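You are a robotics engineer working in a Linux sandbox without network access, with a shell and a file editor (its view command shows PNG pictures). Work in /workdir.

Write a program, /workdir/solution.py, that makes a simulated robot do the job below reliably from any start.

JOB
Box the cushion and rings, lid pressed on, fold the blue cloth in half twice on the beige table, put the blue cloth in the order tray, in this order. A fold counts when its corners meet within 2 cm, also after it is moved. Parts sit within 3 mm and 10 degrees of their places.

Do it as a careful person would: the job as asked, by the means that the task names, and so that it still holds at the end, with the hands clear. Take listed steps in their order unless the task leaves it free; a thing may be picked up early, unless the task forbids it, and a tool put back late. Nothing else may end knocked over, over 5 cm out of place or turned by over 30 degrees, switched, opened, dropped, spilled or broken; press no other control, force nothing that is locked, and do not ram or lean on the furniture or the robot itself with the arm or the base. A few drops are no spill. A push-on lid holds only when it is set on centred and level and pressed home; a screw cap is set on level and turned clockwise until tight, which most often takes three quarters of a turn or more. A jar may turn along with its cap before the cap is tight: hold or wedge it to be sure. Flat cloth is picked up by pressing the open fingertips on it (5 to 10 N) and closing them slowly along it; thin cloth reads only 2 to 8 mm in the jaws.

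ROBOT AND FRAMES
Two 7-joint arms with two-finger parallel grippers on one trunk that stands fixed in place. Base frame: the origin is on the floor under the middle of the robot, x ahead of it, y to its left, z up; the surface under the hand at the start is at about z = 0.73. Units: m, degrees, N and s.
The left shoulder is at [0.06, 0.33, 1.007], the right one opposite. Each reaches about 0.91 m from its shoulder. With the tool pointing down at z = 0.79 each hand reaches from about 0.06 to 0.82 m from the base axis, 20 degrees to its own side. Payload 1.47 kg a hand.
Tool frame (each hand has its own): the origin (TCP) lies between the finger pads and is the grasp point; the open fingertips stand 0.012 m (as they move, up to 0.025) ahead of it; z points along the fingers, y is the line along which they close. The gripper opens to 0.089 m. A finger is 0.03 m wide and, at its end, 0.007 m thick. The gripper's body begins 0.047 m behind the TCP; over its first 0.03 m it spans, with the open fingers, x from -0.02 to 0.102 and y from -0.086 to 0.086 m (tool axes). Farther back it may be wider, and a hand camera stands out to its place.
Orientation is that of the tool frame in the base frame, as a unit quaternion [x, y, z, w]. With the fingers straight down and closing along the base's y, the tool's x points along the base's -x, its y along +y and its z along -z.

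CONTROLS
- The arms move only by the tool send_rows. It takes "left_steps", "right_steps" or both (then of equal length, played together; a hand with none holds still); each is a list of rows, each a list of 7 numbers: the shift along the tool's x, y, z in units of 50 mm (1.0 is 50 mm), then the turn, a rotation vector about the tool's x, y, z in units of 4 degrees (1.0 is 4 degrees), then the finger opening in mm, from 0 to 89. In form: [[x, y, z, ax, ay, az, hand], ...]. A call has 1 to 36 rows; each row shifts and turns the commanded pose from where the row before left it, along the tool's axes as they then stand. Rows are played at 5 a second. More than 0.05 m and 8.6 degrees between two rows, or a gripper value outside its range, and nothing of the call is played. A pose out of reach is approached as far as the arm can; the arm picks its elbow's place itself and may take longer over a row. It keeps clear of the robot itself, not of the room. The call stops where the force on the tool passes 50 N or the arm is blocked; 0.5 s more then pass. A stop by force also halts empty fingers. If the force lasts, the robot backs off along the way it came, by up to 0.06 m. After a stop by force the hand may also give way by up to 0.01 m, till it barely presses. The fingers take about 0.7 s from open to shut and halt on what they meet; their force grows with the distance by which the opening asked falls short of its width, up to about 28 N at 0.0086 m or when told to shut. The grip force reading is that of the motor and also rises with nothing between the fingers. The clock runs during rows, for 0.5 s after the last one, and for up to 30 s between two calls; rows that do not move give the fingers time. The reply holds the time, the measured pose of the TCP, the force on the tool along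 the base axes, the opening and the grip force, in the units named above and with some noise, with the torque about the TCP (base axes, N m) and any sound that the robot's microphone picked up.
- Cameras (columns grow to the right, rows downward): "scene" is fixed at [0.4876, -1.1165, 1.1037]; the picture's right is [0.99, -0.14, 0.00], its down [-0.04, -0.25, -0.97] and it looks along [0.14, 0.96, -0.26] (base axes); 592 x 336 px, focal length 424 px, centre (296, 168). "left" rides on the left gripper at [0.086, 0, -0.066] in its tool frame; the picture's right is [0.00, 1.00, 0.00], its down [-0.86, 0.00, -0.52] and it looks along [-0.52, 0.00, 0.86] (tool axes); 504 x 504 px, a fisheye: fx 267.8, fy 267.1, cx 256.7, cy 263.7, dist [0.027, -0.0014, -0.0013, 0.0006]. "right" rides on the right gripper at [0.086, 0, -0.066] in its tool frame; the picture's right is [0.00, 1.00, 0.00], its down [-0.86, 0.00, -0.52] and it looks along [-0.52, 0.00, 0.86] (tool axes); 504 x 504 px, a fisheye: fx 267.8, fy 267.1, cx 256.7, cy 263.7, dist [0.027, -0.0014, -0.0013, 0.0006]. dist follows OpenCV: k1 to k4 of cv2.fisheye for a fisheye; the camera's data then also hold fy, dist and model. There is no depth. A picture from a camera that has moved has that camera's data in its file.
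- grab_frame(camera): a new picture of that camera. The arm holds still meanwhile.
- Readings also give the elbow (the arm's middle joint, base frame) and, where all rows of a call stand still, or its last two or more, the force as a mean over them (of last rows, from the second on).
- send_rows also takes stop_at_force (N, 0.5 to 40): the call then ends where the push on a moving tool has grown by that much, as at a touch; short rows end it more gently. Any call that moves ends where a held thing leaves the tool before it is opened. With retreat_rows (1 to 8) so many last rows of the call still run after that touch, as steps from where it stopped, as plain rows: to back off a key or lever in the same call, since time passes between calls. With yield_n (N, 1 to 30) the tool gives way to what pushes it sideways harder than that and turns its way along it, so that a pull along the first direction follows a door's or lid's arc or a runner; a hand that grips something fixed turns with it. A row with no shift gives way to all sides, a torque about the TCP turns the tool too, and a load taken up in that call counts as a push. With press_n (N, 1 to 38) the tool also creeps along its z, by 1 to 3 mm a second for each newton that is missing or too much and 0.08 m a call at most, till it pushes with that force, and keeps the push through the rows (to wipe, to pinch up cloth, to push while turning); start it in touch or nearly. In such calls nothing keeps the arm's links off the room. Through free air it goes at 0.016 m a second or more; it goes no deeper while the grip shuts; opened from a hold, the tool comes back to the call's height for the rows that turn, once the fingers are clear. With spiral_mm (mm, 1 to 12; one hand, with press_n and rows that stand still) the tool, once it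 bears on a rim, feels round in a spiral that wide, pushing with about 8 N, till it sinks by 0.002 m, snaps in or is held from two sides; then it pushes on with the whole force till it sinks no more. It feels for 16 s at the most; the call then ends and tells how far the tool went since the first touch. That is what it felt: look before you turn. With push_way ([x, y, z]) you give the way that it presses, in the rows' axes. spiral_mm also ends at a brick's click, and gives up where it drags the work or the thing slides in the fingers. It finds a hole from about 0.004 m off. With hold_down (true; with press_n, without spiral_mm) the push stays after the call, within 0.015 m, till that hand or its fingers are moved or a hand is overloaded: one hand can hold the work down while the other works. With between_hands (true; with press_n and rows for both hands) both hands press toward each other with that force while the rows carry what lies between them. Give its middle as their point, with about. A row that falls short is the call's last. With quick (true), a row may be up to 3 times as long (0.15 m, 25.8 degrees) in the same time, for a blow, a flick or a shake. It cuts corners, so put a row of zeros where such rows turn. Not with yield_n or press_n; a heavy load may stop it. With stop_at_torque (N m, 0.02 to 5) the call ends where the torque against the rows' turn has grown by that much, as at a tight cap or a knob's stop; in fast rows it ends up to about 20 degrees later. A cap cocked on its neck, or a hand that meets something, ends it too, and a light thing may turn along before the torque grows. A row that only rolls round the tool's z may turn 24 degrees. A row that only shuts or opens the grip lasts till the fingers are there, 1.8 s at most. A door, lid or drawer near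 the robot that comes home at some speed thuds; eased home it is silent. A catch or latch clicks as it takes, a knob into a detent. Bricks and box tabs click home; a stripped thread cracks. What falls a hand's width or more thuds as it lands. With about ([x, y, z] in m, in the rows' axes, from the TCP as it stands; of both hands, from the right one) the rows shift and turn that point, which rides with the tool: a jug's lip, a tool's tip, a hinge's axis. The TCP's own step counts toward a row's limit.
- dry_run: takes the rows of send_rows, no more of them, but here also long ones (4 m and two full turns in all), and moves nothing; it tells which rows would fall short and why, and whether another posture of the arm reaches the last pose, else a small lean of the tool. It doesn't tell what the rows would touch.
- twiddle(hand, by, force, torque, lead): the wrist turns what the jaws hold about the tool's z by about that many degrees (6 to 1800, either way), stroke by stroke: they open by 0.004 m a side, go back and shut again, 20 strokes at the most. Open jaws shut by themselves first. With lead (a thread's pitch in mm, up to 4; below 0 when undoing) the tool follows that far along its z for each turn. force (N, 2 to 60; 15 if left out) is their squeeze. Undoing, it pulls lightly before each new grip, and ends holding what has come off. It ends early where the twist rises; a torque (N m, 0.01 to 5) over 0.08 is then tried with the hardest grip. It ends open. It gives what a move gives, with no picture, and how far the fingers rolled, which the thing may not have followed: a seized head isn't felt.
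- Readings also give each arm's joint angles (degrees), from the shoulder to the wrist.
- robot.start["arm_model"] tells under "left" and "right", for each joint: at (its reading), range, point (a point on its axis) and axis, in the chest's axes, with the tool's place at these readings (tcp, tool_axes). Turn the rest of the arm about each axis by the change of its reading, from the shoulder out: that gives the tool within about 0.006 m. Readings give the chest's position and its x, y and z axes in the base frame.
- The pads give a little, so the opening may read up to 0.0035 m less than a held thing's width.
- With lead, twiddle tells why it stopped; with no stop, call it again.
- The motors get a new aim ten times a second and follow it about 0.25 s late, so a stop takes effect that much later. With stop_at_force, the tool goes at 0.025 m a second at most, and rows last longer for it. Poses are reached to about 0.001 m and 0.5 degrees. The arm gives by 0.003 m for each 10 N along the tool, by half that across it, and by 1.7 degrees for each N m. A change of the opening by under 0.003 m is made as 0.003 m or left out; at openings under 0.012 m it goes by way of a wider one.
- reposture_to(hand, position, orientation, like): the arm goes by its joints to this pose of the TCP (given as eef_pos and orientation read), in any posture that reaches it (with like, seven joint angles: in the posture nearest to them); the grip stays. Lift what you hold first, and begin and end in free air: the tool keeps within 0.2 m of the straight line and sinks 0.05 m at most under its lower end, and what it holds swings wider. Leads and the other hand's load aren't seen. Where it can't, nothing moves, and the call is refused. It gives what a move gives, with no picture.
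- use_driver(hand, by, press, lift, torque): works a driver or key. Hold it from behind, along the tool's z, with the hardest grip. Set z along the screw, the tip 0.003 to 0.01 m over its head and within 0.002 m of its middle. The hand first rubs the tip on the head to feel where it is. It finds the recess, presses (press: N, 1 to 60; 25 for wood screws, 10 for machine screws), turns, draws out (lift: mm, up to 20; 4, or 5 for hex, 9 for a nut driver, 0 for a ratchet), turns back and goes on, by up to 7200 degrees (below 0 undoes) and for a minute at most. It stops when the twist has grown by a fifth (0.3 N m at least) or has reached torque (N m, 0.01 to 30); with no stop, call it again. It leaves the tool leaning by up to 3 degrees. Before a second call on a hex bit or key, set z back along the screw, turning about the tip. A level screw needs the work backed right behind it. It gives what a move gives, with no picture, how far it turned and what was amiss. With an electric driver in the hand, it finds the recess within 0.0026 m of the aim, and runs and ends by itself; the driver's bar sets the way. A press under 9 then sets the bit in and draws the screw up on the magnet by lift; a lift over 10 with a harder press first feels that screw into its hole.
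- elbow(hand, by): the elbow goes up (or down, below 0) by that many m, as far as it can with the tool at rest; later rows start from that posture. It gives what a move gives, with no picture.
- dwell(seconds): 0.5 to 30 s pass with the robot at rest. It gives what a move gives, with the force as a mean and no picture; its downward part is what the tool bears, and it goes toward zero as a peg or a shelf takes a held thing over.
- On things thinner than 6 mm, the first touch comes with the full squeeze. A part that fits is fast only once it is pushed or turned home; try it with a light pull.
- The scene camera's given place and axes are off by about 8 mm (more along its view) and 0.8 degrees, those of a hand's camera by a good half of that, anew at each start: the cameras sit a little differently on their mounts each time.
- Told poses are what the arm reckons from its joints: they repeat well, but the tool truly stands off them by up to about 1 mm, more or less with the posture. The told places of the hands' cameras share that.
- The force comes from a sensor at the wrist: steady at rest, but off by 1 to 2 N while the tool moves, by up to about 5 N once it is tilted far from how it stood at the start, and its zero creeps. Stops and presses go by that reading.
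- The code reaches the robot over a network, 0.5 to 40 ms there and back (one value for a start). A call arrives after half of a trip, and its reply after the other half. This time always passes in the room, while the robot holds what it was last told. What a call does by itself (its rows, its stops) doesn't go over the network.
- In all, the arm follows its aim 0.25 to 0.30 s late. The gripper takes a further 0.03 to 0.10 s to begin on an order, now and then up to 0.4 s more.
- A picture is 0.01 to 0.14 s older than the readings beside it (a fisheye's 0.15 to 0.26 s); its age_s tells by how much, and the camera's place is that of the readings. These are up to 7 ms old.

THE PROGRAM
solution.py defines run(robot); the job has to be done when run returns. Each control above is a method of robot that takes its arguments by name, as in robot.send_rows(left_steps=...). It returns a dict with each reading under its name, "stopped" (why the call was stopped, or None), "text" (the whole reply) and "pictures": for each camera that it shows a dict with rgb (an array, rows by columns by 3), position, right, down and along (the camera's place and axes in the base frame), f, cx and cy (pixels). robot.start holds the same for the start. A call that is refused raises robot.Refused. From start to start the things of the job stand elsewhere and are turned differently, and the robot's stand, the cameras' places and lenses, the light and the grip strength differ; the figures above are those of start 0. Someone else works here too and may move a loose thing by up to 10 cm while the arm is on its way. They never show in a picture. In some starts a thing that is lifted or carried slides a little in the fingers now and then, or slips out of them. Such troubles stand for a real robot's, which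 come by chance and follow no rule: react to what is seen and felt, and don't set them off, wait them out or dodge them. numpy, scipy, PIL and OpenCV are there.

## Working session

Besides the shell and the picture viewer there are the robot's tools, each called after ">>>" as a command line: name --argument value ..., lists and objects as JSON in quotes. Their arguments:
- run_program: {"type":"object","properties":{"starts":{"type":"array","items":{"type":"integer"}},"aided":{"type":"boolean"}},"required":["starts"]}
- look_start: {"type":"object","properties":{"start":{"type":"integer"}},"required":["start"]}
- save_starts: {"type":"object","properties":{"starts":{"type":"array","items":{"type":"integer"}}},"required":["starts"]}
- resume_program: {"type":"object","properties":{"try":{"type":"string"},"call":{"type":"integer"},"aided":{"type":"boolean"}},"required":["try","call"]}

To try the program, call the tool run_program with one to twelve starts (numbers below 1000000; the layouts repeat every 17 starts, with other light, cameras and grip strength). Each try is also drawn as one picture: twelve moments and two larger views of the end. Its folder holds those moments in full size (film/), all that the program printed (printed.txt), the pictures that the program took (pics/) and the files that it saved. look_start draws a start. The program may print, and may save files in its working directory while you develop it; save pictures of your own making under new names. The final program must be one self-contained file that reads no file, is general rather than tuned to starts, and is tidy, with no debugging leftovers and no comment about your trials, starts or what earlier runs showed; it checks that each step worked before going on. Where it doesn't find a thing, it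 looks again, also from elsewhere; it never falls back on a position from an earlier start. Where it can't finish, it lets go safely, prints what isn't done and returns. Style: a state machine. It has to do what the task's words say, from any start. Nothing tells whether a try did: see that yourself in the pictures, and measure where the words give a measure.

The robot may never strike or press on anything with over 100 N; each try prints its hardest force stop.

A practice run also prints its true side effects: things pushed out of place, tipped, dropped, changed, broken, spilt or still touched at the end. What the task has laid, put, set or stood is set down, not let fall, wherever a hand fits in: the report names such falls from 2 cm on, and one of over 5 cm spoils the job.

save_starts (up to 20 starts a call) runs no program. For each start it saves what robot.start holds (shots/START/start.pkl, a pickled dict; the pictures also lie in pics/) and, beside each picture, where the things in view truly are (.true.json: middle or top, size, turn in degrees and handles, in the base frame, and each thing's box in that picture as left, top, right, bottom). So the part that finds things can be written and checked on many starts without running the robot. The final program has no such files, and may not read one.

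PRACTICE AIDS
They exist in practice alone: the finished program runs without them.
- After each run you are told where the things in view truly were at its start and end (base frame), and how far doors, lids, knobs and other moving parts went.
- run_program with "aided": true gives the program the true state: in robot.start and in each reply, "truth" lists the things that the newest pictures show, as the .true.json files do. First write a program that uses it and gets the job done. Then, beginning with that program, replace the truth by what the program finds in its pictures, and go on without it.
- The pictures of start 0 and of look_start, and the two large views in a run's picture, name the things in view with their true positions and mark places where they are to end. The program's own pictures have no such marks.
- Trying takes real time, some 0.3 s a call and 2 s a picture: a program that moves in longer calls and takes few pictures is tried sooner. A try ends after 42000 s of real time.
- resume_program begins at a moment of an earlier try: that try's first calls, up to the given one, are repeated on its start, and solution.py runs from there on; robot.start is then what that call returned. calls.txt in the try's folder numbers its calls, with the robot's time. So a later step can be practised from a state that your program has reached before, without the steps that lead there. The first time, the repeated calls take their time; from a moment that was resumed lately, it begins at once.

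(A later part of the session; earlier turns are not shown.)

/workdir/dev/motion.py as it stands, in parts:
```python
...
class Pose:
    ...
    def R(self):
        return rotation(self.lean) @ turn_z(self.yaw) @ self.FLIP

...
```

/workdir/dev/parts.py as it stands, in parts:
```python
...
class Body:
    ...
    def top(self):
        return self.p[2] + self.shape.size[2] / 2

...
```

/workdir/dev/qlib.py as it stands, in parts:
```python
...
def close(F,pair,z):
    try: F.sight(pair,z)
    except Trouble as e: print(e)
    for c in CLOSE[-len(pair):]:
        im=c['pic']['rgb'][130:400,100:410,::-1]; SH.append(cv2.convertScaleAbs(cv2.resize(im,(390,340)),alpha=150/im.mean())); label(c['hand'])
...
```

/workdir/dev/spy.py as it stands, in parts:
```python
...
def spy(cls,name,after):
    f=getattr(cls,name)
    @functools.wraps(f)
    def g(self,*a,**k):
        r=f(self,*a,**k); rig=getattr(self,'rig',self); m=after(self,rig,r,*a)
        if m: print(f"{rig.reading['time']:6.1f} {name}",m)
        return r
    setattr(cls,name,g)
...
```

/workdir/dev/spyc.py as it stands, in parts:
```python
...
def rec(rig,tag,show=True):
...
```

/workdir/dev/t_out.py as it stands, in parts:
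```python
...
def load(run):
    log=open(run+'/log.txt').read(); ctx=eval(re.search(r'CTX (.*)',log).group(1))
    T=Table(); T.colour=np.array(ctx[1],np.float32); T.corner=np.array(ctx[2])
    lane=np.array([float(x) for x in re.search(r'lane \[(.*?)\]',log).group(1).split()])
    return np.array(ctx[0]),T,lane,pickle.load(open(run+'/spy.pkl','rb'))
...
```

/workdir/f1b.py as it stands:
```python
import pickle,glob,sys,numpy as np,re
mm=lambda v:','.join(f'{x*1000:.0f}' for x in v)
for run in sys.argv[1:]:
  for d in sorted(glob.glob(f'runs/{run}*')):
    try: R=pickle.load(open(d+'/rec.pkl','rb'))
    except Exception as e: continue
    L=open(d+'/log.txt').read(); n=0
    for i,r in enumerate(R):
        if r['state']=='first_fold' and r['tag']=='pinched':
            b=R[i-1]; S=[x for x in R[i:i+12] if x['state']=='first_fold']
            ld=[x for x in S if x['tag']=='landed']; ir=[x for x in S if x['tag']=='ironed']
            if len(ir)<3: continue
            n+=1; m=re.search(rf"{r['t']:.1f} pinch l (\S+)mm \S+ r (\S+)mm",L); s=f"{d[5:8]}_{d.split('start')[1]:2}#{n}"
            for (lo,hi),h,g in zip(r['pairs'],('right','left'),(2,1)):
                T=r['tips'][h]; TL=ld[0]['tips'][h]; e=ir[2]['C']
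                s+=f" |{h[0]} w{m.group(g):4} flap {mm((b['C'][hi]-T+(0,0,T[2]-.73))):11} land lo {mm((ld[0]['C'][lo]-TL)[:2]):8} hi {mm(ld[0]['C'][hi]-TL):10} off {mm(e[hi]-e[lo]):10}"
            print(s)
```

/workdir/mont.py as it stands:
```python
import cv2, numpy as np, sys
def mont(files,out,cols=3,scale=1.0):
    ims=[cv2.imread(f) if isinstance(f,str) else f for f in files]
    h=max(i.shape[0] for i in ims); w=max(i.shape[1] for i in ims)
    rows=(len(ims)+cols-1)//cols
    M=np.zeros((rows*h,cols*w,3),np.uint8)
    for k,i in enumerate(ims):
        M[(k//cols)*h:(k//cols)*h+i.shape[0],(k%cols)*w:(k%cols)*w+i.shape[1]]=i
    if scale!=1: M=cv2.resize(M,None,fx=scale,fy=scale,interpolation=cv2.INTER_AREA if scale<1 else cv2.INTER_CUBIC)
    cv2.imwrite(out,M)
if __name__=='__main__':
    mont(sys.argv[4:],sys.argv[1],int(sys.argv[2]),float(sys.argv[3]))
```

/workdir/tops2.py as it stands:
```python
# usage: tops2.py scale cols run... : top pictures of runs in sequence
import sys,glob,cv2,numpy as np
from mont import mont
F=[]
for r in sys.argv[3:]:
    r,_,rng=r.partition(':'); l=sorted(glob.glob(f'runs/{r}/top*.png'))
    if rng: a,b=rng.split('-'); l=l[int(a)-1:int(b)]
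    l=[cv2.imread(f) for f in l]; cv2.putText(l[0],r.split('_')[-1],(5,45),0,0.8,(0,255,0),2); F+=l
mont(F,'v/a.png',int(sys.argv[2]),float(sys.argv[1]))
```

```bash
cd /workdir && cat > f3.py <<'E'
import pickle,glob,sys,numpy as np
mm=lambda v:','.join(f'{x*1000:.0f}' for x in v)
for run in sys.argv[1:]:
  for d in sorted(glob.glob(f'runs/{run}*')):
    try: R=pickle.load(open(d+'/rec.pkl','rb')); K=pickle.load(open(d+'/close.pkl','rb'))
    except Exception as e: continue
    for i,r in enumerate(R):
        if r['state']=='second_fold' and r['tag']=='pinched':
            o=[r['pairs'][0][0]]+[p[1] for p in r['pairs']]
            S=[x for x in R[i:i+8] if x['state']=='second_fold']
            ld=[x for x in S if x['tag']=='landed']; ir=[x for x in S if x['tag']=='ironed']
            if len(ir)<2: continue
            ld=ld[0]; s=[k for k in K if k['hand']=='right' and r['t']<k['t']<ld['t']][0]; L=ld['C'][o[0]]
            print(f"{d.split('start')[1]:3} seen-L1 {mm(s['r']-s['C'][o[0],:2]) if s['r'] is not None else 'none':7} L2-L1 {mm(s['C'][o[1]]-s['C'][o[0]]):10} L1 moved {mm((L-s['C'][o[0]])[:2]):6} tips-L1 {mm((ld['tips']['right']-L)[:2]):7} iron L1 {mm((ir[0]['C'][o[0]]-L)[:2]):7} pat {mm((ir[1]['C'][o[0]]-L)[:2]):7} end",*[f"{mm(ir[1]['C'][k]-ir[1]['C'][o[0]]):10}" for k in o[1:]])
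E
python3 f3.py 105; python3 f1b.py 105 | cut -c1-200; nproc
```

```text
83  seen-L1 -6,-1   L2-L1 -3,-3,9    L1 moved -1,-1  tips-L1 44,30   iron L1 1,-11   pat 1,-11   end -2,-5,6    -5,3,9     -5,13,8   
83  seen-L1 -2,5    L2-L1 5,4,8      L1 moved 3,-4   tips-L1 42,41   iron L1 -13,5   pat -12,4   end 2,1,2      -5,16,18   5,4,23    
84  seen-L1 -2,-1   L2-L1 -3,4,12    L1 moved 0,0    tips-L1 46,31   iron L1 5,-11   pat 5,-11   end -4,2,9     -4,18,17   -2,12,14  
84  seen-L1 0,-10   L2-L1 6,-12,14   L1 moved 1,-2   tips-L1 47,26   iron L1 0,0     pat 0,0     end 7,-12,15   -2,12,7    23,2,4    
85  seen-L1 1,-4    L2-L1 0,7,9      L1 moved -2,0   tips-L1 51,29   iron L1 -9,0    pat -9,1    end -1,5,1     -5,8,16    16,0,16   
85  seen-L1 -0,-1   L2-L1 7,2,14     L1 moved -1,0   tips-L1 48,29   iron L1 -1,1    pat 1,0     end 2,-1,3     -2,10,10   17,6,11   
86  seen-L1 -5,0    L2-L1 -4,3,18    L1 moved -2,1   tips-L1 44,32   iron L1 0,-2    pat 0,-2    end -6,-2,3    -9,11,6    -4,7,18   
87  seen-L1 -2,-1   L2-L1 10,18,9    L1 moved -1,-3  tips-L1 46,34   iron L1 -2,-6   pat -2,-6   end 11,15,2    -5,13,16   -4,8,15   
90  seen-L1 -7,-2   L2-L1 10,2,17    L1 moved 0,-1   tips-L1 41,31   iron L1 1,-5    pat 2,-5    end -2,-4,12   4,3,8      11,3,15   
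90  seen-L1 -4,-2   L2-L1 -4,5,17    L1 moved 0,0    tips-L1 42,31   iron L1 1,-11   pat 0,-10   end -4,-1,4    -22,14,4   -6,8,23   
91  seen-L1 -1,-0   L2-L1 3,5,1      L1 moved 0,-1   tips-L1 46,31   iron L1 -9,-6   pat -7,-7   end 1,4,2      -10,21,17  -3,14,6   
92  seen-L1 -2,-1   L2-L1 0,3,6      L1 moved 0,-1   tips-L1 46,33   iron L1 4,-14   pat 3,-14   end -1,4,6     -11,15,14  -8,19,17  
93  seen-L1 -2,-12  L2-L1 1,-6,13    L1 moved -1,0   tips-L1 47,18   iron L1 -4,-3   pat -3,-3   end -5,-7,8    -5,-6,9    -3,-2,13  
105_83#1 |r w2.5  flap 32,-28,6    land lo -40,-32  hi -3,-21,18  off -4,9,-2    |l w2.5  flap 30,32,7     land lo -20,22   hi 8,28,3     off -4,5,9    
105_83#2 |r w2.0  flap 27,-26,15   land lo -20,-29  hi -2,-25,10  off 7,0,-2     |l w3.2  flap 28,30,10    land lo -33,24   hi 2,16,14    off 4,-3,7    
105_84#1 |r w3.1  flap 32,-27,5    land lo -33,-31  hi 5,-27,3    off 12,0,10    |l w2.8  flap 30,29,2     land lo -34,29   hi -1,27,5    off 4,3,12    
105_84#2 |r w3.1  flap 29,-31,6    land lo -31,-23  hi 9,-24,5    off 4,-6,-1    |l w2.8  flap 31,30,2     land lo -27,29   hi 11,26,3    off -16,-11,51
105_85#1 |r w2.4  flap 30,-26,1    land lo -27,-27  hi 1,-26,1    off 3,-1,2     |l w9.5  flap 31,29,2     land lo -30,25   hi 3,22,6     off 7,2,9     
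105_85#2 |r w2.4  flap 30,-29,1    land lo -32,-23  hi 1,-28,1    off 14,-2,13   |l w2.0  flap 35,25,1     land lo -37,29   hi -6,24,33   off 12,-9,56  
105_86#1 |r w2.4  flap 29,-32,1    land lo -35,-38  hi 2,-36,2    off 19,13,9    |l w7.3  flap 30,26,3     land lo -33,21   hi 1,30,21    off -3,4,10   
105_86#2 |r w2.4  flap 22,-30,2    land lo -33,-32  hi -1,-31,2   off 12,1,14    |l w2.4  flap 31,29,2     land lo -30,26   hi 4,29,3     off 4,4,18    
105_87#1 |r w2.5  flap 31,-29,2    land lo -24,-28  hi -3,-10,13  off -2,-1,1    |l w2.5  flap 34,26,1     land lo -27,23   hi -1,22,5    off 18,-10,9  
105_88#1 |r w2.4  flap 29,-28,1    land lo -26,-27  hi 1,-26,4    off 8,-3,0     |l w7.2  flap 31,30,3     land lo -26,27   hi 2,19,3     off 5,-5,9    
105_88#2 |r w2.4  flap 21,-19,11   land lo -31,-26  hi -4,-13,11  off 14,13,3    |l w2.4  flap 33,25,1     land lo -6,45    hi 4,27,3     off -14,-16,6 
105_88#3 |r w2.4  flap 42,-23,1    land lo -17,-34  hi 4,-25,5    off -28,27,17  |l w10.1 flap 25,36,9     land lo -19,23   hi -0,17,17   off -29,8,0   
105_90#1 |r w2.5  flap 35,-27,1    land lo -31,-29  hi -0,-27,9   off 7,6,14     |l w2.5  flap 25,16,1     land lo -18,25   hi 14,30,-1   off 3,-8,17   
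105_90#2 |r w2.5  flap 33,-29,6    land lo -35,-32  hi -2,-5,13   off -5,12,5    |l w3.2  flap 26,36,1     land lo -27,29   hi 1,31,3     off 6,3,16    
105_91#1 |r w2.8  flap 29,-35,1    land lo -19,-13  hi -2,-24,7   off -31,0,11   |l w2.0  flap 31,31,1     land lo -32,31   hi 12,25,-1   off -14,2,17  
105_91#2 |r w2.4  flap 30,-29,6    land lo -30,-28  hi 3,-27,5    off 5,4,0      |l w2.0  flap 21,12,12    land lo -27,25   hi -1,20,12   off 5,-2,1    
105_92#1 |r w2.5  flap 35,-27,3    land lo -32,-32  hi 8,-26,5    off 8,1,12     |l w2.0  flap 31,29,4     land lo -24,27   hi -3,25,17   off 3,1,6     
105_93#1 |r w2.3  flap 32,-31,1    land lo -20,-28  hi 2,-28,4    off 4,4,12     |l w2.9  flap 25,15,1     land lo -33,26   hi 1,24,2     off -4,-1,15  
2
```

```bash
cd /workdir && cat > f1c.py <<'E'
import pickle,glob,sys,numpy as np
mm=lambda v:','.join(f'{x*1000:.0f}' for x in v)
for run in sys.argv[1:]:
  for d in sorted(glob.glob(f'runs/{run}*')):
    try: R=pickle.load(open(d+'/rec.pkl','rb')); K=pickle.load(open(d+'/close.pkl','rb'))
    except Exception as e: continue
    n=0
    for i,r in enumerate(R):
        if r['state']=='first_fold' and r['tag']=='pinched':
            S=[]
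            for x in R[i+1:]:
                if x['state']!='first_fold' or x['tag']=='before': break
                S.append(x)
            ld=[x for x in S if x['tag']=='landed']; ir=[x for x in S if x['tag'] in('dropped','ironed')]
            if len(ir)<3: continue
            ld=ld[0]; n+=1
            for h,(lo,hi) in zip(('right','left'),r['pairs']):
                s=[k for k in K if k['hand']==h and r['t']<k['t']<ld['t']][0]; T=ld['tips'][h].copy(); T[2]=0.73
                print(f"{d.split('start')[1]}#{n}{h[0]} see {mm(s['r']-s['C'][lo,:2]) if s['r'] is not None else 'none':7} mv {mm((ld['C']-s['C'])[lo,:2]):6} lo",*[f"{mm(x['C'][lo]-T):10}" for x in (ir[0],ir[1],ir[-1])],'| hi',*[f"{mm(x['C'][hi]-T):10}" for x in ir])
E
python3 f1c.py 105
```

```text
83#1r see -1,0    mv -12,-1 lo -39,-32,4  -40,-32,4  -40,-30,3  | hi -35,-23,4  -35,-23,3  -42,-23,2  -44,-21,1 
83#1l see -4,3    mv 1,-1   lo -20,22,1   -19,23,1   -15,28,1   | hi -18,28,18  -20,29,17  -22,29,15  -19,33,10 
83#2r see -5,-1   mv 5,0    lo -22,-29,10 -22,-29,9  -23,-29,7  | hi -19,-27,9  -18,-28,8  -18,-29,7  -16,-29,5 
83#2l see -6,-1   mv -14,-2 lo -33,24,1   -34,25,1   -45,24,2   | hi -16,19,23  -23,20,19  -41,21,12  -41,21,9  
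84#1r see 0,2     mv -3,0   lo -34,-31,4  -35,-30,3  -35,-28,3  | hi -16,-28,22 -20,-28,18 -23,-27,17 -23,-28,13
84#1l see 6,-2    mv -1,1   lo -34,29,1   -33,31,1   -36,30,1   | hi -28,31,19  -27,33,18  -30,32,16  -32,33,13 
84#2r see -4,-2   mv -3,2   lo -31,-23,11 -31,-25,12 -32,-21,10 | hi -28,-28,18 -27,-28,19 -30,-28,12 -28,-27,9 
84#2l see 3,-2    mv -1,0   lo -28,29,8   -31,30,7   -42,35,6   | hi -17,27,23  -31,24,25  -36,25,22  -58,24,57 
85#1r see -3,-1   mv 0,0    lo -26,-27,13 -28,-27,13 -32,-25,11 | hi -17,-27,16 -22,-27,16 -25,-26,15 -29,-26,13
85#1l see 2,-1    mv -2,0   lo -32,25,1   -33,25,1   -35,24,1   | hi -13,23,21  -18,23,20  -26,25,15  -28,26,10 
85#2r see 1,-3    mv 1,2    lo -33,-24,2  -31,-25,3  -29,-23,3  | hi -9,-28,15  -16,-27,19 -17,-27,19 -15,-25,16
85#2l see -0,-1   mv -13,1  lo -37,29,7   -35,29,7   -61,29,7   | hi -35,23,24  -33,22,23  -33,23,22  -49,20,63 
86#1r see 2,-1    mv -7,-3  lo -35,-38,1  -33,-39,1  -35,-41,1  | hi -14,-32,12 -16,-33,14 -17,-32,15 -16,-28,10
86#1l see -1,3    mv -5,0   lo -35,21,2   -34,21,2   -34,19,2   | hi -36,21,16  -36,21,16  -35,20,16  -37,23,12 
86#2r see 2,1     mv -1,-1  lo -34,-32,2  -33,-32,2  -41,-31,2  | hi -14,-31,13 -16,-30,15 -29,-30,17 -29,-30,16
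86#2l see 3,1     mv -1,1   lo -32,26,1   -32,27,1   -32,27,1   | hi -19,28,21  -23,29,22  -28,30,20  -28,31,19 
87#1r see -4,1    mv 2,1    lo -26,-28,9  -28,-28,8  -30,-27,4  | hi -29,-19,10 -30,-19,9  -31,-24,7  -32,-28,5 
87#1l see -5,2    mv -7,-1  lo -27,24,6   -24,25,5   -26,29,3   | hi -8,20,22   -6,22,22   -12,23,21  -8,19,12  
88#1r see -3,-3   mv 0,0    lo -29,-27,14 -29,-29,14 -30,-32,10 | hi -18,-30,16 -18,-31,15 -22,-35,11 -22,-35,10
88#1l see 1,-2    mv 0,-1   lo -27,27,1   -43,25,1   -43,24,1   | hi -12,19,20  -37,20,11  -39,19,10  -38,19,10 
88#2r see -1,-1   mv 0,0    lo -32,-26,3  -31,-28,2  -53,-28,1  | hi -14,-14,6  -15,-14,5  -39,-14,5  -39,-15,4 
88#2l see -17,-16 mv 0,0    lo -9,48,17   -10,52,14  -24,53,12  | hi -13,32,26  -21,34,23  -39,36,20  -38,37,18 
88#3r see -12,4   mv -2,2   lo -21,-37,15 -31,-37,15 -31,-39,14 | hi 0,-18,34   -44,-17,32 -60,-12,31 -59,-12,31
88#3l see -13,-6  mv -4,-2  lo -19,23,1   -14,28,1   -14,28,1   | hi -46,18,3   -42,26,3   -42,28,2   -43,36,1  
90#1r see -1,-2   mv -3,0   lo -31,-29,1  -32,-29,1  -30,-29,1  | hi -13,-24,15 -18,-23,16 -23,-23,15 -23,-23,15
90#1l see -10,2   mv -1,1   lo -27,31,12  -26,32,10  -27,31,6   | hi -13,19,26  -19,19,26  -22,17,24  -24,23,23 
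90#2r see -4,1    mv -11,-1 lo -37,-32,1  -37,-32,1  -38,-31,1  | hi -40,-19,8  -40,-18,8  -43,-19,6  -43,-19,6 
90#2l see -2,-5   mv -3,0   lo -31,29,1   -29,30,1   -32,30,1   | hi -19,28,25  -19,30,24  -26,32,20  -26,33,17 
91#1r see -15,-13 mv 0,1    lo -19,-13,1  -19,-13,1  -18,-12,1  | hi 20,-21,10  -48,-13,13 -48,-12,12 -49,-12,12
91#1l see 5,1     mv -6,2   lo -35,30,4   -34,32,2   -33,29,1   | hi 18,26,15   -44,25,25  -46,29,22  -47,31,18 
91#2r see -5,0    mv -4,1   lo -31,-30,12 -33,-29,13 -33,-31,9  | hi -23,-24,17 -25,-24,15 -28,-26,10 -28,-27,9 
91#2l see 3,1     mv 0,0    lo -28,25,3   -26,26,3   -26,24,3   | hi -21,22,5   -20,23,5   -21,21,5   -21,22,4  
92#1r see 2,2     mv -1,0   lo -33,-33,6  -33,-33,5  -33,-33,3  | hi -15,-31,21 -16,-31,20 -25,-32,16 -25,-32,15
92#1l see -2,-1   mv 0,1    lo -25,27,1   -24,27,1   -22,28,1   | hi -23,28,8   -21,28,8   -20,28,8   -19,29,7  
93#1r see -6,-2   mv 2,2    lo -24,-28,11 -33,-28,8  -34,-28,7  | hi -12,-25,18 -28,-24,20 -30,-23,19 -30,-24,19
93#1l see -6,3    mv -13,1  lo -36,28,9   -35,30,9   -40,27,7   | hi -35,16,27  -34,18,26  -38,23,23  -44,26,22 
```

```bash
cd /workdir && cat enh2.py; sed -n 1,140p dev/camera.py
```

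```text
import sys,glob,pickle,numpy as np,cv2
from cv import *
for f in ('parts','outline'): exec(open(f'/workdir/dev/{f}.py').read())
def ridges(view,centre,z,half=0.12):
    g=Grid(centre,half,0.001); m=largest(g.warp(view,cloth_pixels(view),z)>0.5); m=ndimage.binary_fill_holes(m)
    im=np.log(g.warp(view,view.colour[...,1:].sum(2),z)+0.05)
    y,x=np.mgrid[-10:11,-10:11]; R=[]
    for a in range(0,180,15):
        c,s=direction(a); u,v=c*x+s*y,-s*x+c*y; G=np.exp(-u**2/(2*1.3**2)-v**2/(2*4.**2))
        k=G*(u**2-(G*u**2).sum()/G.sum()); k/=np.abs(k).sum()/2
        R.append(np.abs(cv2.filter2D(im,-1,k)))
    return g,m,np.max(R,0)
if __name__=='__main__':
    L=[]
    for e in items(sys.argv[1],sys.argv[2].split(',')):
        v=e['view']; C=e['C']
        if C is None or np.linalg.norm(C[:,:2]-e['guess'],axis=1).min()>0.04 and e['state']!='tray': continue
        g,m,R=ridges(v,e['guess']-0.06*direction(e['outward']),e['z'])
        o=np.clip(255-R*2500,0,255).astype(np.uint8); o[~m]=200; o=cv2.cvtColor(o,cv2.COLOR_GRAY2BGR)
        for q in C: cv2.circle(o,tuple(int(round(x)) for x in g.to_pixels(v.on_plane(v.project(q),e['z'])[:2])),1,(0,0,255),-1)
        cv2.putText(o,e['run'][-2:]+e['state'][0]+' %d %.3f'%(max(np.linalg.norm((a-b)[:2]) for a in C for b in C)*1000,np.median(R[m])),(5,15),0,0.5,(255,0,0),1); L.append(o)
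    print(len(L)); mont(L[:24],'v/a.png',int(sys.argv[3]),float(sys.argv[4]))


# --------------------------------------------------------------------------
# Cameras and colours
# --------------------------------------------------------------------------

class View:
    """A picture from a hand camera, with the camera's mounting error taken out.

    The error is a shift (m) and a rotation vector, both in the camera's axes.
    Colours are taken against the table's: level is the log of the brightness,
    green that of green over red, and blue that of blue over green.
    """

    def __init__(self, picture, mount, table, colour=None):
        self.table = table
        self.rgb = np.ascontiguousarray(picture["rgb"])
        self.told_p = np.array(picture["position"], float)
        u, _, vt = np.linalg.svd(np.stack([picture[k] for k in ("right", "down", "along")], 1))
        self.told_R = u @ vt
        self.focal = np.array([picture["f"], picture.get("fy", picture["f"])], float)
        self.centre = np.array([picture["cx"], picture["cy"]], float)
        self.dist = np.array(picture["dist"], float)
        self.remount(mount)
        self.white = self.table_colour()
        if colour is not None:
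            self.white = colour * self.white[1] / colour[1]
        self.colour = self.rgb.astype(np.float32) / self.white
        logs = np.log(cv2.GaussianBlur(self.colour, (0, 0), 0.8) + 0.025)
        self.level = logs[..., 1]
        self.green = logs[..., 1] - logs[..., 0]
        self.blue = logs[..., 2] - logs[..., 1]

    def table_colour(self):
        """The bare table's colour: that of the brighter part of what lies under the camera."""
        pixels = Grid(self.p, 0.2, 0.004).warp(self, self.rgb, TABLE_Z).reshape(-1, 3).astype(np.float32)
        return np.median(pixels[pixels.sum(1) >= np.percentile(pixels.sum(1), 70)], axis=0) + 1

    def remount(self, mount):
        self.p = self.told_p + self.told_R @ mount[:3]
        self.R = self.told_R @ rotation(mount[3:])

    def bend(self, angle):
        k, square = self.dist, angle * angle
        return angle * (1 + square * (k[0] + square * (k[1] + square * (k[2] + square * k[3]))))

    def project(self, points):
        local = (np.asarray(points) - self.p) @ self.R
        radius = np.hypot(local[..., 0], local[..., 1]) + 1e-12
        scale = self.bend(np.arctan2(radius, local[..., 2])) / radius
        return self.centre + self.focal * local[..., :2] * scale[..., None]

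    def rays(self, pixels):
        flat = (np.asarray(pixels, float) - self.centre) / self.focal
        radius = np.linalg.norm(flat, axis=-1) + 1e-12
        angle = radius.copy()
        for _ in range(6):
            angle += radius - self.bend(angle)
        local = np.concatenate([flat * (np.sin(angle) / radius)[..., None], np.cos(angle)[..., None]], -1)
        return local @ self.R.T

    def on_plane(self, pixels, z):
        rays = self.rays(pixels)
        return self.p + rays * ((z - self.p[2]) / np.minimum(rays[..., 2], -1e-3))[..., None]

    def sample(self, image, pixels):
        pixels = np.asarray(pixels, np.float32)
        return cv2.remap(image, pixels[..., 0], pixels[..., 1], cv2.INTER_LINEAR)


class Grid:
    """A square raster on a level plane: rows run along x, columns along y."""

    def __init__(self, centre, half, cell):
        self.cell = cell
        self.size = int(round(2 * half / cell))
        self.origin = np.asarray(centre, float)[:2] - half

    def points(self, z):
        steps = np.arange(self.size) * self.cell
        return np.stack(np.broadcast_arrays(self.origin[0] + steps[:, None], self.origin[1] + steps[None, :], z), -1)

    def to_xy(self, pixels):
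        return self.origin + np.asarray(pixels, float)[..., ::-1] * self.cell

    def to_pixels(self, xy):
        return ((np.asarray(xy, float)[..., :2] - self.origin) / self.cell)[..., ::-1]

    def warp(self, view, image, z):
        return view.sample(image, view.project(self.points(z)))

    def shown(self, view, z):
        return self.warp(view, np.ones_like(view.level), z) > 0.99


def flatten(eye, points, z):
    """Where points appear on a level plane, seen from the eye."""
    return eye[:2] + (points[..., :2] - eye[:2]) * ((z - eye[2]) / (points[..., 2] - eye[2]))[..., None]


def blobs(mask):
    labels, count = ndimage.label(mask)
    return [labels == k + 1 for k in range(count)]


def largest(mask):
    labels, count = ndimage.label(mask)
    return labels == 1 + np.argmax(np.bincount(labels.ravel())[1:]) if count else mask


def bare_table(view, grid):
    """Where the view shows a top of the table's or the board's colour."""
    level, green, blue = (grid.warp(view, image, TABLE_Z) for image in (view.level, view.green, view.blue))
    like = (np.abs(green) < 0.09) & (np.abs(blue - 0.02) < 0.14) & (level > -1.2) & grid.shown(view, TABLE_Z)
    return largest(ndimage.binary_opening(like, iterations=max(1, int(0.005 / grid.cell))))


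class Table:
    """The table's colour, and its near and right edges as far as views from high up have shown them."""

    def __init__(self):
        self.colour = None
        self.corner = np.full(2, np.inf)

    def extend(self, view):
        if self.colour is None:
            self.colour = view.white
        grid = Grid(view.p, 0.36, 0.002)
        level, green, blue = (grid.warp(view, image, TABLE_Z) for image in (view.level, view.green, view.blue))
        plain = (np.abs(green) < 0.06) & (np.abs(blue) < 0.08) & (level > -0.6)
        plain = largest(ndimage.binary_opening(plain & grid.shown(view, TABLE_Z), iterations=3))
        if not plain.any():
            return
        for axis in (0, 1):
            count = plain.sum(1 - axis)
            begins = ndimage.median_filter(count, 9) > 0.3 * count.max()
            self.corner[axis] = min(self.corner[axis], grid.origin[axis] + grid.cell * np.argmax(begins))

    def depth(self, xy):
        """How far points lie inside these edges."""
```

```bash
cd /workdir && grep -n "TRAY_TRACK =" -A2 dev/folding_v4.py dev/folding_v3.py; grep -n -A16 "def pinch(" dev/folding_v4.py; python3 - <<'E'
import glob,re,cv2
from mont import mont
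L=[]
for d in sorted(glob.glob('runs/069*')+glob.glob('runs/080*')+glob.glob('runs/092*')+glob.glob('runs/087*')+glob.glob('runs/074*')):
    for m in re.finditer(r'inspect top(\d+)',open(d+'/log.txt').read()):
        im=cv2.imread(f'{d}/top{int(m.group(1)):02d}.png')[70:410,90:430].copy(); cv2.putText(im,d[5:],(5,20),0,0.6,(0,255,255),2); L.append(im)
print(len(L)); mont(L,'v/a.png',6,0.85)
E
```

```text
dev/folding_v4.py:73:    TRAY_TRACK = ((-0.185, 0.055), (-0.12, 0.088), (-0.06, 0.092), (0.01, 0.09), (0.055, 0.05), (0.085, 0.012))
dev/folding_v4.py-74-
dev/folding_v4.py-75-    def __init__(self, cell):
197:    def pinch(self, places, yaws, opening, force=10, sweep=None, thickness=0.0):
198-        """Presses the open fingertips evenly down and draws them together, or sweeps one towards the other."""
199-        rig, self.opening = self.rig, opening
200-        down = {hand: slanted(pinching(hand, at(xy, TABLE_Z + 0.001), yaws[hand]), sweep or 0, cant(opening, thickness))
201-                for hand, xy in places.items()}
202-        self.go({hand: [reaching(hand, at(xy, self.CLEAR_Z), yaws[hand]), down[hand].shifted(0.04 * UP)]
203-                 for hand, xy in places.items()}, jaw=opening)
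204-        self.touch(down, force)
205-        if sweep is None:
206-            rig.press(places, force, 4, yield_n=1)
207-        self.stroke([*np.linspace(opening, 13, round((opening - 13) / 4) + 1)[1:], 0, 0],
208-                    dict.fromkeys(places, sweep), force, thickness)
209-        self.held.update(dict.fromkeys(places, 0.0))
210-        self.go({hand: [rig.pose(hand).shifted(0.015 * UP)] for hand in places}, step=0.008, rest=1)
211-        self.check_holds()
212-
213-    def take_edge(self, points, way, layers):
19
```

View /workdir/v/a.png

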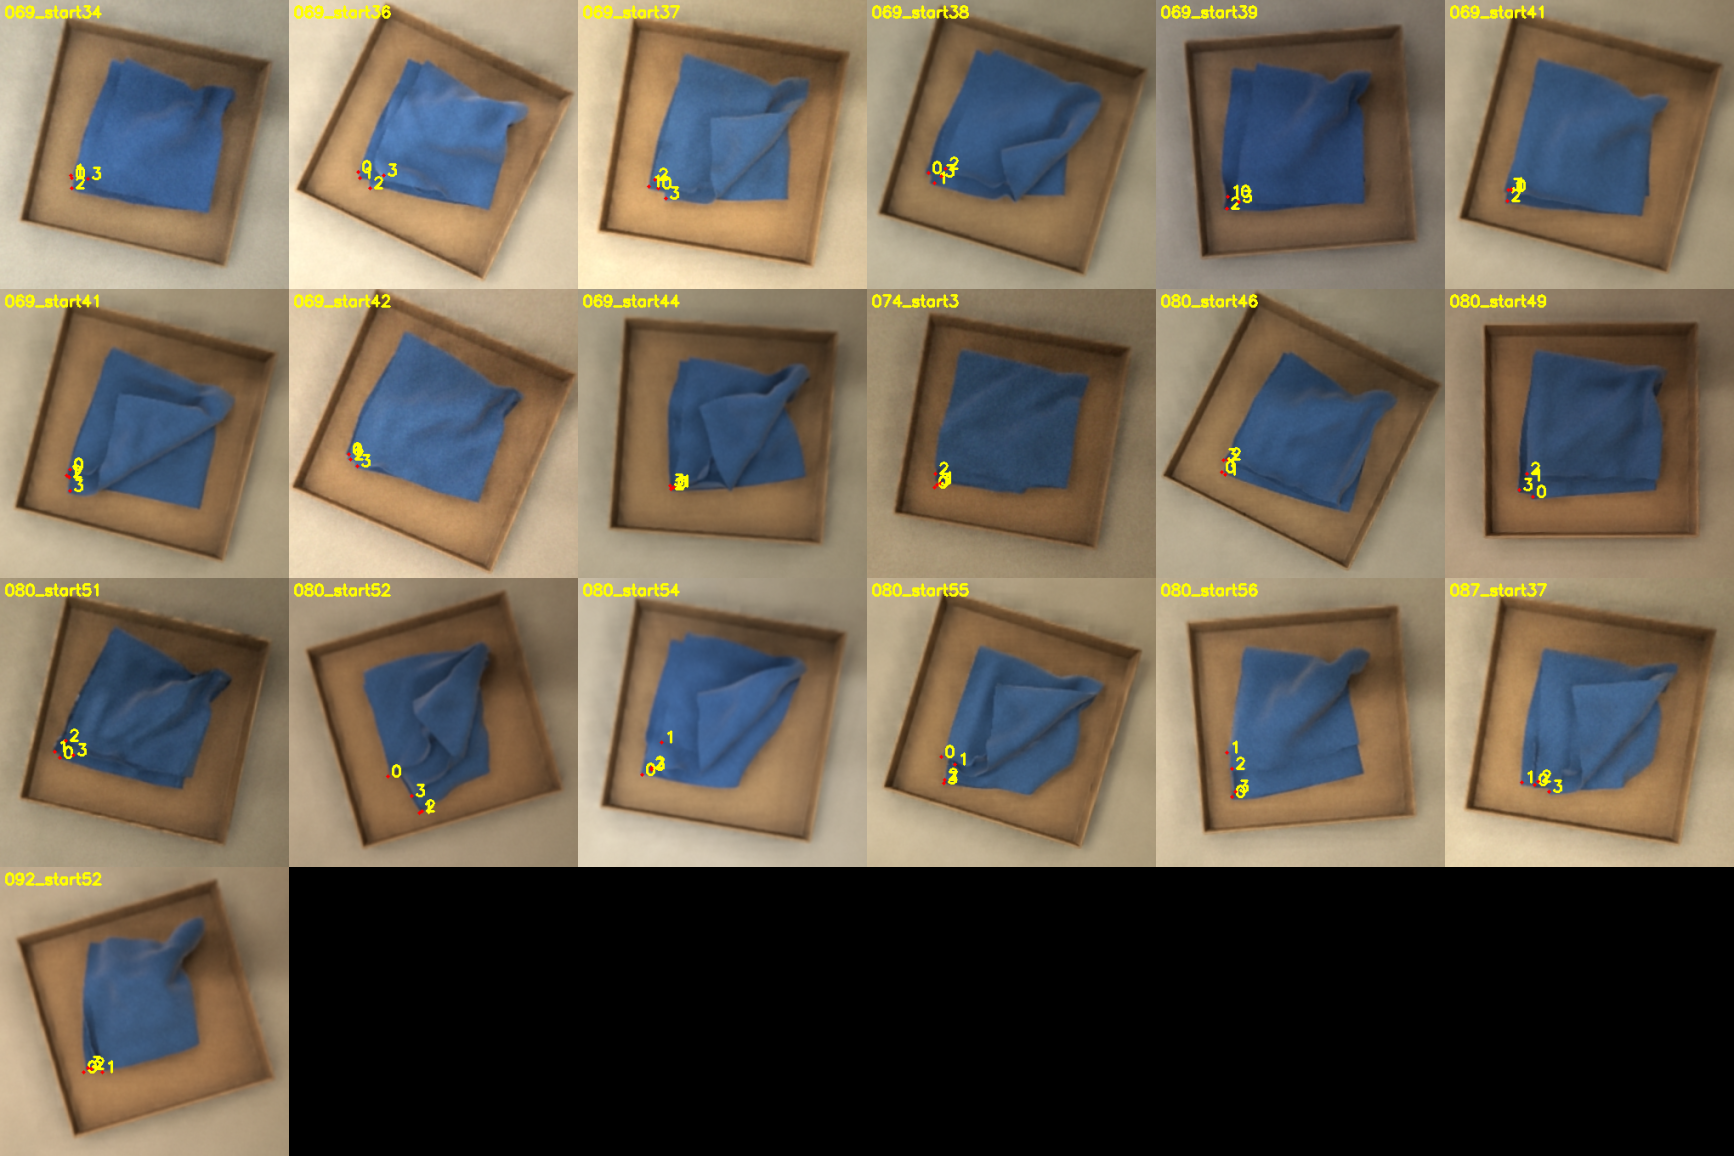

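```bash
cd /workdir && cat > dr.py <<'E'
import pickle,glob,sys,numpy as np,re
rows=[]
for run in sys.argv[1:]:
  for d in sorted(glob.glob(f'runs/{run}*')):
    try: P=pickle.load(open(d+'/spy.pkl','rb'))
    except Exception: continue
    L=open(d+'/log.txt').read()
    for n,m in enumerate(re.finditer(r'draw out\n\s*(\S+) pinch l (\S+)mm (\d+)N[^\n]*\n(?:   elbow[^\n]*\n)?open\n\s*(\S+) observe top(\d+) cover (\S+)[^\n]*\n\s*(\S+ ?\S*)',L)):
        t=float(m.group(4)); p=min(P,key=lambda p:abs(p[0]-t)); c=[x for x in p[3] if x['name']=='blue cloth']
        if not c: continue
        C=np.array(c[0]['own_corners']); H=np.array(p[4]['left_eef_pos']); D=np.sort(np.linalg.norm((C-H)[:,:2],axis=1))*1000
        rows.append((int((D<65).sum()),f"{d.split('start')[1]}#{n} w{m.group(2)}/{m.group(3)}N c{m.group(6)} far{D[-1]:.0f}{' REJ' if 'size' in m.group(7) else ''}"))
for k in range(5): print(k,'; '.join(r[1] for r in rows if r[0]==k),'\n')
E
python3 dr.py 105
```

```text
0 82#3 w2.7/20N c0.38 far262 REJ 

1 82#0 w2.3/20N c0.33 far255; 82#2 w4.0/19N c0.33 far273; 82#4 w3.2/3N c0.29 far365; 82#5 w3.2/2N c0.30 far280 REJ; 82#6 w8.8/18N c0.48 far382; 82#7 w2.1/20N c0.36 far281 REJ; 82#9 w2.1/20N c0.36 far258 REJ; 82#10 w9.2/18N c0.23 far186 REJ; 82#11 w3.2/20N c0.35 far263 REJ; 87#0 w2.7/28N c0.36 far361; 93#0 w2.3/28N c0.38 far391 

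2 82#8 w3.6/20N c0.29 far187 REJ; 82#12 w4.4/3N c0.35 far264 REJ; 82#13 w4.0/20N c0.35 far252 REJ 

3 82#1 w4.8/4N c0.26 far311 REJ 

4  
```

```bash
cd /workdir && ls -la runs/105_start84/ | grep -v top | head -20; python3 -c "
import pickle
P=pickle.load(open('runs/105_start84/spy.pkl','rb')); print(len(P))"; for s in 83 84 85 86 88 90 91 92; do echo -n "$s: "; grep -A4 "^draw out" runs/105_start$s/log.txt | grep -E -o "pinch l [0-9.]+mm [0-9]+N|top[0-9]+ cover [0-9.]+|^size up" | sed 's/pinch l /| /;s/cover //;s/mm /\//;s/size up/REJ/' | tr '\n' ' '; echo; done; df -h /workdir | tail -1; grep -n "elbow" runs/105_start85/log.txt | head; grep -c elbow runs/105*/log.txt | tr '\n' ' '
```

```text
total 56780
drwxr-xr-x   2 agent agent     4096 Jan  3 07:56 .
drwxr-xr-x 230 agent agent    12288 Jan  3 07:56 ..
-rw-r--r--   1 agent agent    19294 Jan  1  1970 calls.txt
-rw-r--r--   1 agent agent 24415037 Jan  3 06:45 close.pkl
-rw-r--r--   1 agent agent  1275018 Jan  1  1970 film.png
-rw-r--r--   1 agent agent    11936 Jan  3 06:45 log.txt
-rw-r--r--   1 agent agent        0 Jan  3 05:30 printed.txt
-rw-r--r--   1 agent agent    14010 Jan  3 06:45 rec.pkl
-rw-r--r--   1 agent agent   111706 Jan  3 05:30 solution.py
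-rw-r--r--   1 agent agent 22973175 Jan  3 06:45 spya.pkl
83: | 2.7/6N top2 0.40 | 2.7/5N top12 0.44 
84: | 2.8/5N top2 0.38 | 2.5/28N top14 0.44 | 2.5/28N top18 0.35 REJ | 2.0/28N top20 0.66 | 3.6/4N top28 0.34 REJ | 3.9/28N top30 0.33 REJ | 4.8/28N top32 0.32 REJ | 9.2/26N top34 0.37 REJ | 4.8/28N top36 0.34 REJ | 3.6/28N top38 0.35 REJ | 4.5/28N 
85: | 1.5/28N REJ top2 0.22 | 2.4/27N top3 0.44 
86: | 2.4/28N top2 0.51 | 2.7/28N top8 0.55 | 5.9/10N top19 0.25 REJ | 4.1/27N top21 0.38 REJ | 1.1/28N REJ top23 0.40 | 2.7/28N top24 0.41 | 7.3/24N top27 0.27 REJ | 3.2/28N top29 0.41 REJ | 4.3/6N top31 0.41 REJ | 7.6/24N top33 0.41 
88: | 2.4/28N top2 0.39 | 1.9/28N top12 0.40 REJ | 4.1/5N top14 0.39 REJ | 2.9/28N top16 0.56 | 1.9/28N top24 0.48 | 4.1/6N top30 0.34 REJ | 2.4/28N top32 0.35 REJ | 2.4/28N top34 0.40 | 2.4/27N top37 0.41 REJ 
90: | 4.0/3N top2 0.40 | 3.5/2N top13 0.40 | 6.7/5N top22 0.29 REJ | 3.5/21N top24 0.39 REJ | 2.5/21N top26 0.34 REJ | 2.5/21N top28 0.45 REJ | 4.7/3N top30 0.48 | 3.2/3N top33 0.26 REJ | 7.3/13N top35 0.26 REJ | 2.7/21N top37 0.37 
91: | 3.2/5N top2 0.34 | 2.4/28N top6 0.50 | 4.4/5N top14 0.28 REJ | 7.2/13N top16 0.30 REJ | 2.0/28N top18 0.52 | 5.2/6N top21 0.24 REJ | 4.8/4N top23 0.26 REJ | 1.6/28N top25 0.40 | 8.4/24N top33 0.68 
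92: | 2.5/28N top2 0.43 | 3.2/28N top11 0.29 REJ | 3.5/28N top13 0.37 REJ | 2.7/28N top15 0.36 REJ | 0.0/23N REJ top17 0.38 | 4.7/6N top18 0.37 REJ | 2.5/28N top20 0.40 REJ | 0.8/28N REJ top22 0.43 | 2.7/28N top23 0.40 REJ | 2.0/28N REJ top25 0.12 REJ top26 0.13 REJ top27 0.12 REJ top28 0.13 REJ top29 0.13 REJ top30 0.13 REJ top31 0.12 REJ top32 0.12 REJ top33 0.13 REJ top34 0.13 REJ top35 0.12 REJ top36 0.13 REJ top37 0.12 REJ top38 0.12 REJ top39 0.13 REJ top40 0.13 REJ top41 0.12 REJ top42 0.12 REJ top43 0.13 REJ top44 0.12 REJ top45 0.13 
/dev/vda        252G  7.3G   74G   9% /
109:   elbow y up to 0.503
417:   elbow y up to 0.505
577:   elbow y up to 0.436
589:   elbow y up to 0.435
679:   elbow y up to 0.485
691:   elbow y up to 0.485
runs/105_start82/log.txt:0 runs/105_start83/log.txt:0 runs/105_start84/log.txt:0 runs/105_start85/log.txt:6 runs/105_start86/log.txt:1 runs/105_start87/log.txt:0 runs/105_start88/log.txt:0 runs/105_start89/log.txt:0 runs/105_start90/log.txt:0 runs/105_start91/log.txt:1 runs/105_start92/log.txt:0 runs/105_start93/log.txt:0 Traceback (most recent call last):
  File "<string>", line 3, in <module>
    P=pickle.load(open('runs/105_start84/spy.pkl','rb')); print(len(P))
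                  ~~~~^^^^^^^^^^^^^^^^^^^^^^^^^^^^^^^^^
FileNotFoundError: [Errno 2] No such file or directory: 'runs/105_start84/spy.pkl'
```

```bash
cd /workdir && for f in runs/105*/log.txt runs/099*/log.txt runs/097*/log.txt; do awk -v f=${f:5:11} '/^[a-z]/ && !/^left mount/ {s=$0} /find_lane/ {t=$0; sub(/.*tray /,"",t); t=substr(t,1,14)} /elbow y/ {print f, t, s, $5}' $f; done | head -40; sed -n 565,590p runs/105_start85/log.txt | cut -c1-150; python3 tops2.py 0.5 7 105_start92:9-26 105_start88:11-16 105_start86:18-21
```

```text
105_start85 [0.428 0.356]  size up 0.503
105_start85 [0.428 0.356]  size up 0.505
105_start85 [0.428 0.356]  size up 0.436
105_start85 [0.428 0.356]  draw out 0.435
105_start85 [0.428 0.356]  size up 0.485
105_start85 [0.428 0.356]  draw out 0.485
105_start86 [0.417 0.433]  size up 0.526
105_start91 [0.447 0.418]  size up 0.516
099_start74 [0.448 0.414]  size up 0.498
099_start77 [0.372 0.398]  size up 0.496
099_start79 [0.435 0.386]  size up 0.475
099_start80 [0.413 0.264]  size up 0.446
099_start80 [0.413 0.264]  draw out 0.356
099_start80 [0.413 0.264]  size up 0.362
099_start80 [0.413 0.264]  size up 0.408
099_start80 [0.413 0.264]  size up 0.453
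099_start80 [0.413 0.264]  size up 0.403
099_start80 [0.413 0.264]  second fold 0.404
097_start63 [0.421 0.269]  size up 0.355
097_start63 [0.421 0.269]  size up 0.396
097_start63 [0.421 0.269]  size up 0.373
097_start63 [0.421 0.269]  size up 0.404
097_start63 [0.421 0.269]  size up 0.442
097_start63 [0.421 0.269]  size up 0.430
097_start63 [0.421 0.269]  size up 0.361
097_start63 [0.421 0.269]  size up 0.397
097_start63 [0.421 0.269]  size up 0.376
097_start63 [0.421 0.269]  size up 0.408
097_start63 [0.421 0.269]  size up 0.373
097_start63 [0.421 0.269]  size up 0.365
097_start63 [0.421 0.269]  size up 0.363
097_start68 [0.433 0.355]  open 0.440
097_start68 [0.433 0.355]  size up 0.438
1334.0 observe top30 cover 0.40
1335.4 send {'hardest press of base, trunk or arm so far': '101 N'} 
1336.2 send {'hardest press of base, trunk or arm so far': '101 N'} 
1337.1 send {'hardest press of base, trunk or arm so far': '101 N'} 
1340.3 send {'hardest press of base, trunk or arm so far': '101 N'} 
1341.2 send {'hardest press of base, trunk or arm so far': '101 N'} 
1342.8 send {'hardest press of base, trunk or arm so far': '101 N'} 
1343.5 send {'hardest press of base, trunk or arm so far': '101 N'} 
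size up
1344.5 send {'hardest press of base, trunk or arm so far': '101 N'} 
1346.8 send {'hardest press of base, trunk or arm so far': '101 N'} 
1346.8 observe top31 cover 0.42
   elbow y up to 0.436
draw out
1349.0 send {'hardest press of base, trunk or arm so far': '101 N'} 
1356.1 send {'hardest press of base, trunk or arm so far': '101 N'} 
1357.8 send {'hardest press of base, trunk or arm so far': '101 N'} 
1359.0 send {'hardest press of base, trunk or arm so far': '101 N'} 
1360.3 send {'hardest press of base, trunk or arm so far': '101 N'} 
1364.3 send {'hardest press of base, trunk or arm so far': '101 N'} 
1365.4 send {'hardest press of base, trunk or arm so far': '101 N'} 
1365.4 pinch l 2.0mm 27N l@[598, 31] lean 0 cant -0
1372.4 send {'hardest press of base, trunk or arm so far': '101 N'} 
1377.9 send {'hardest press of base, trunk or arm so far': '101 N'} 
   elbow y up to 0.435
open
```

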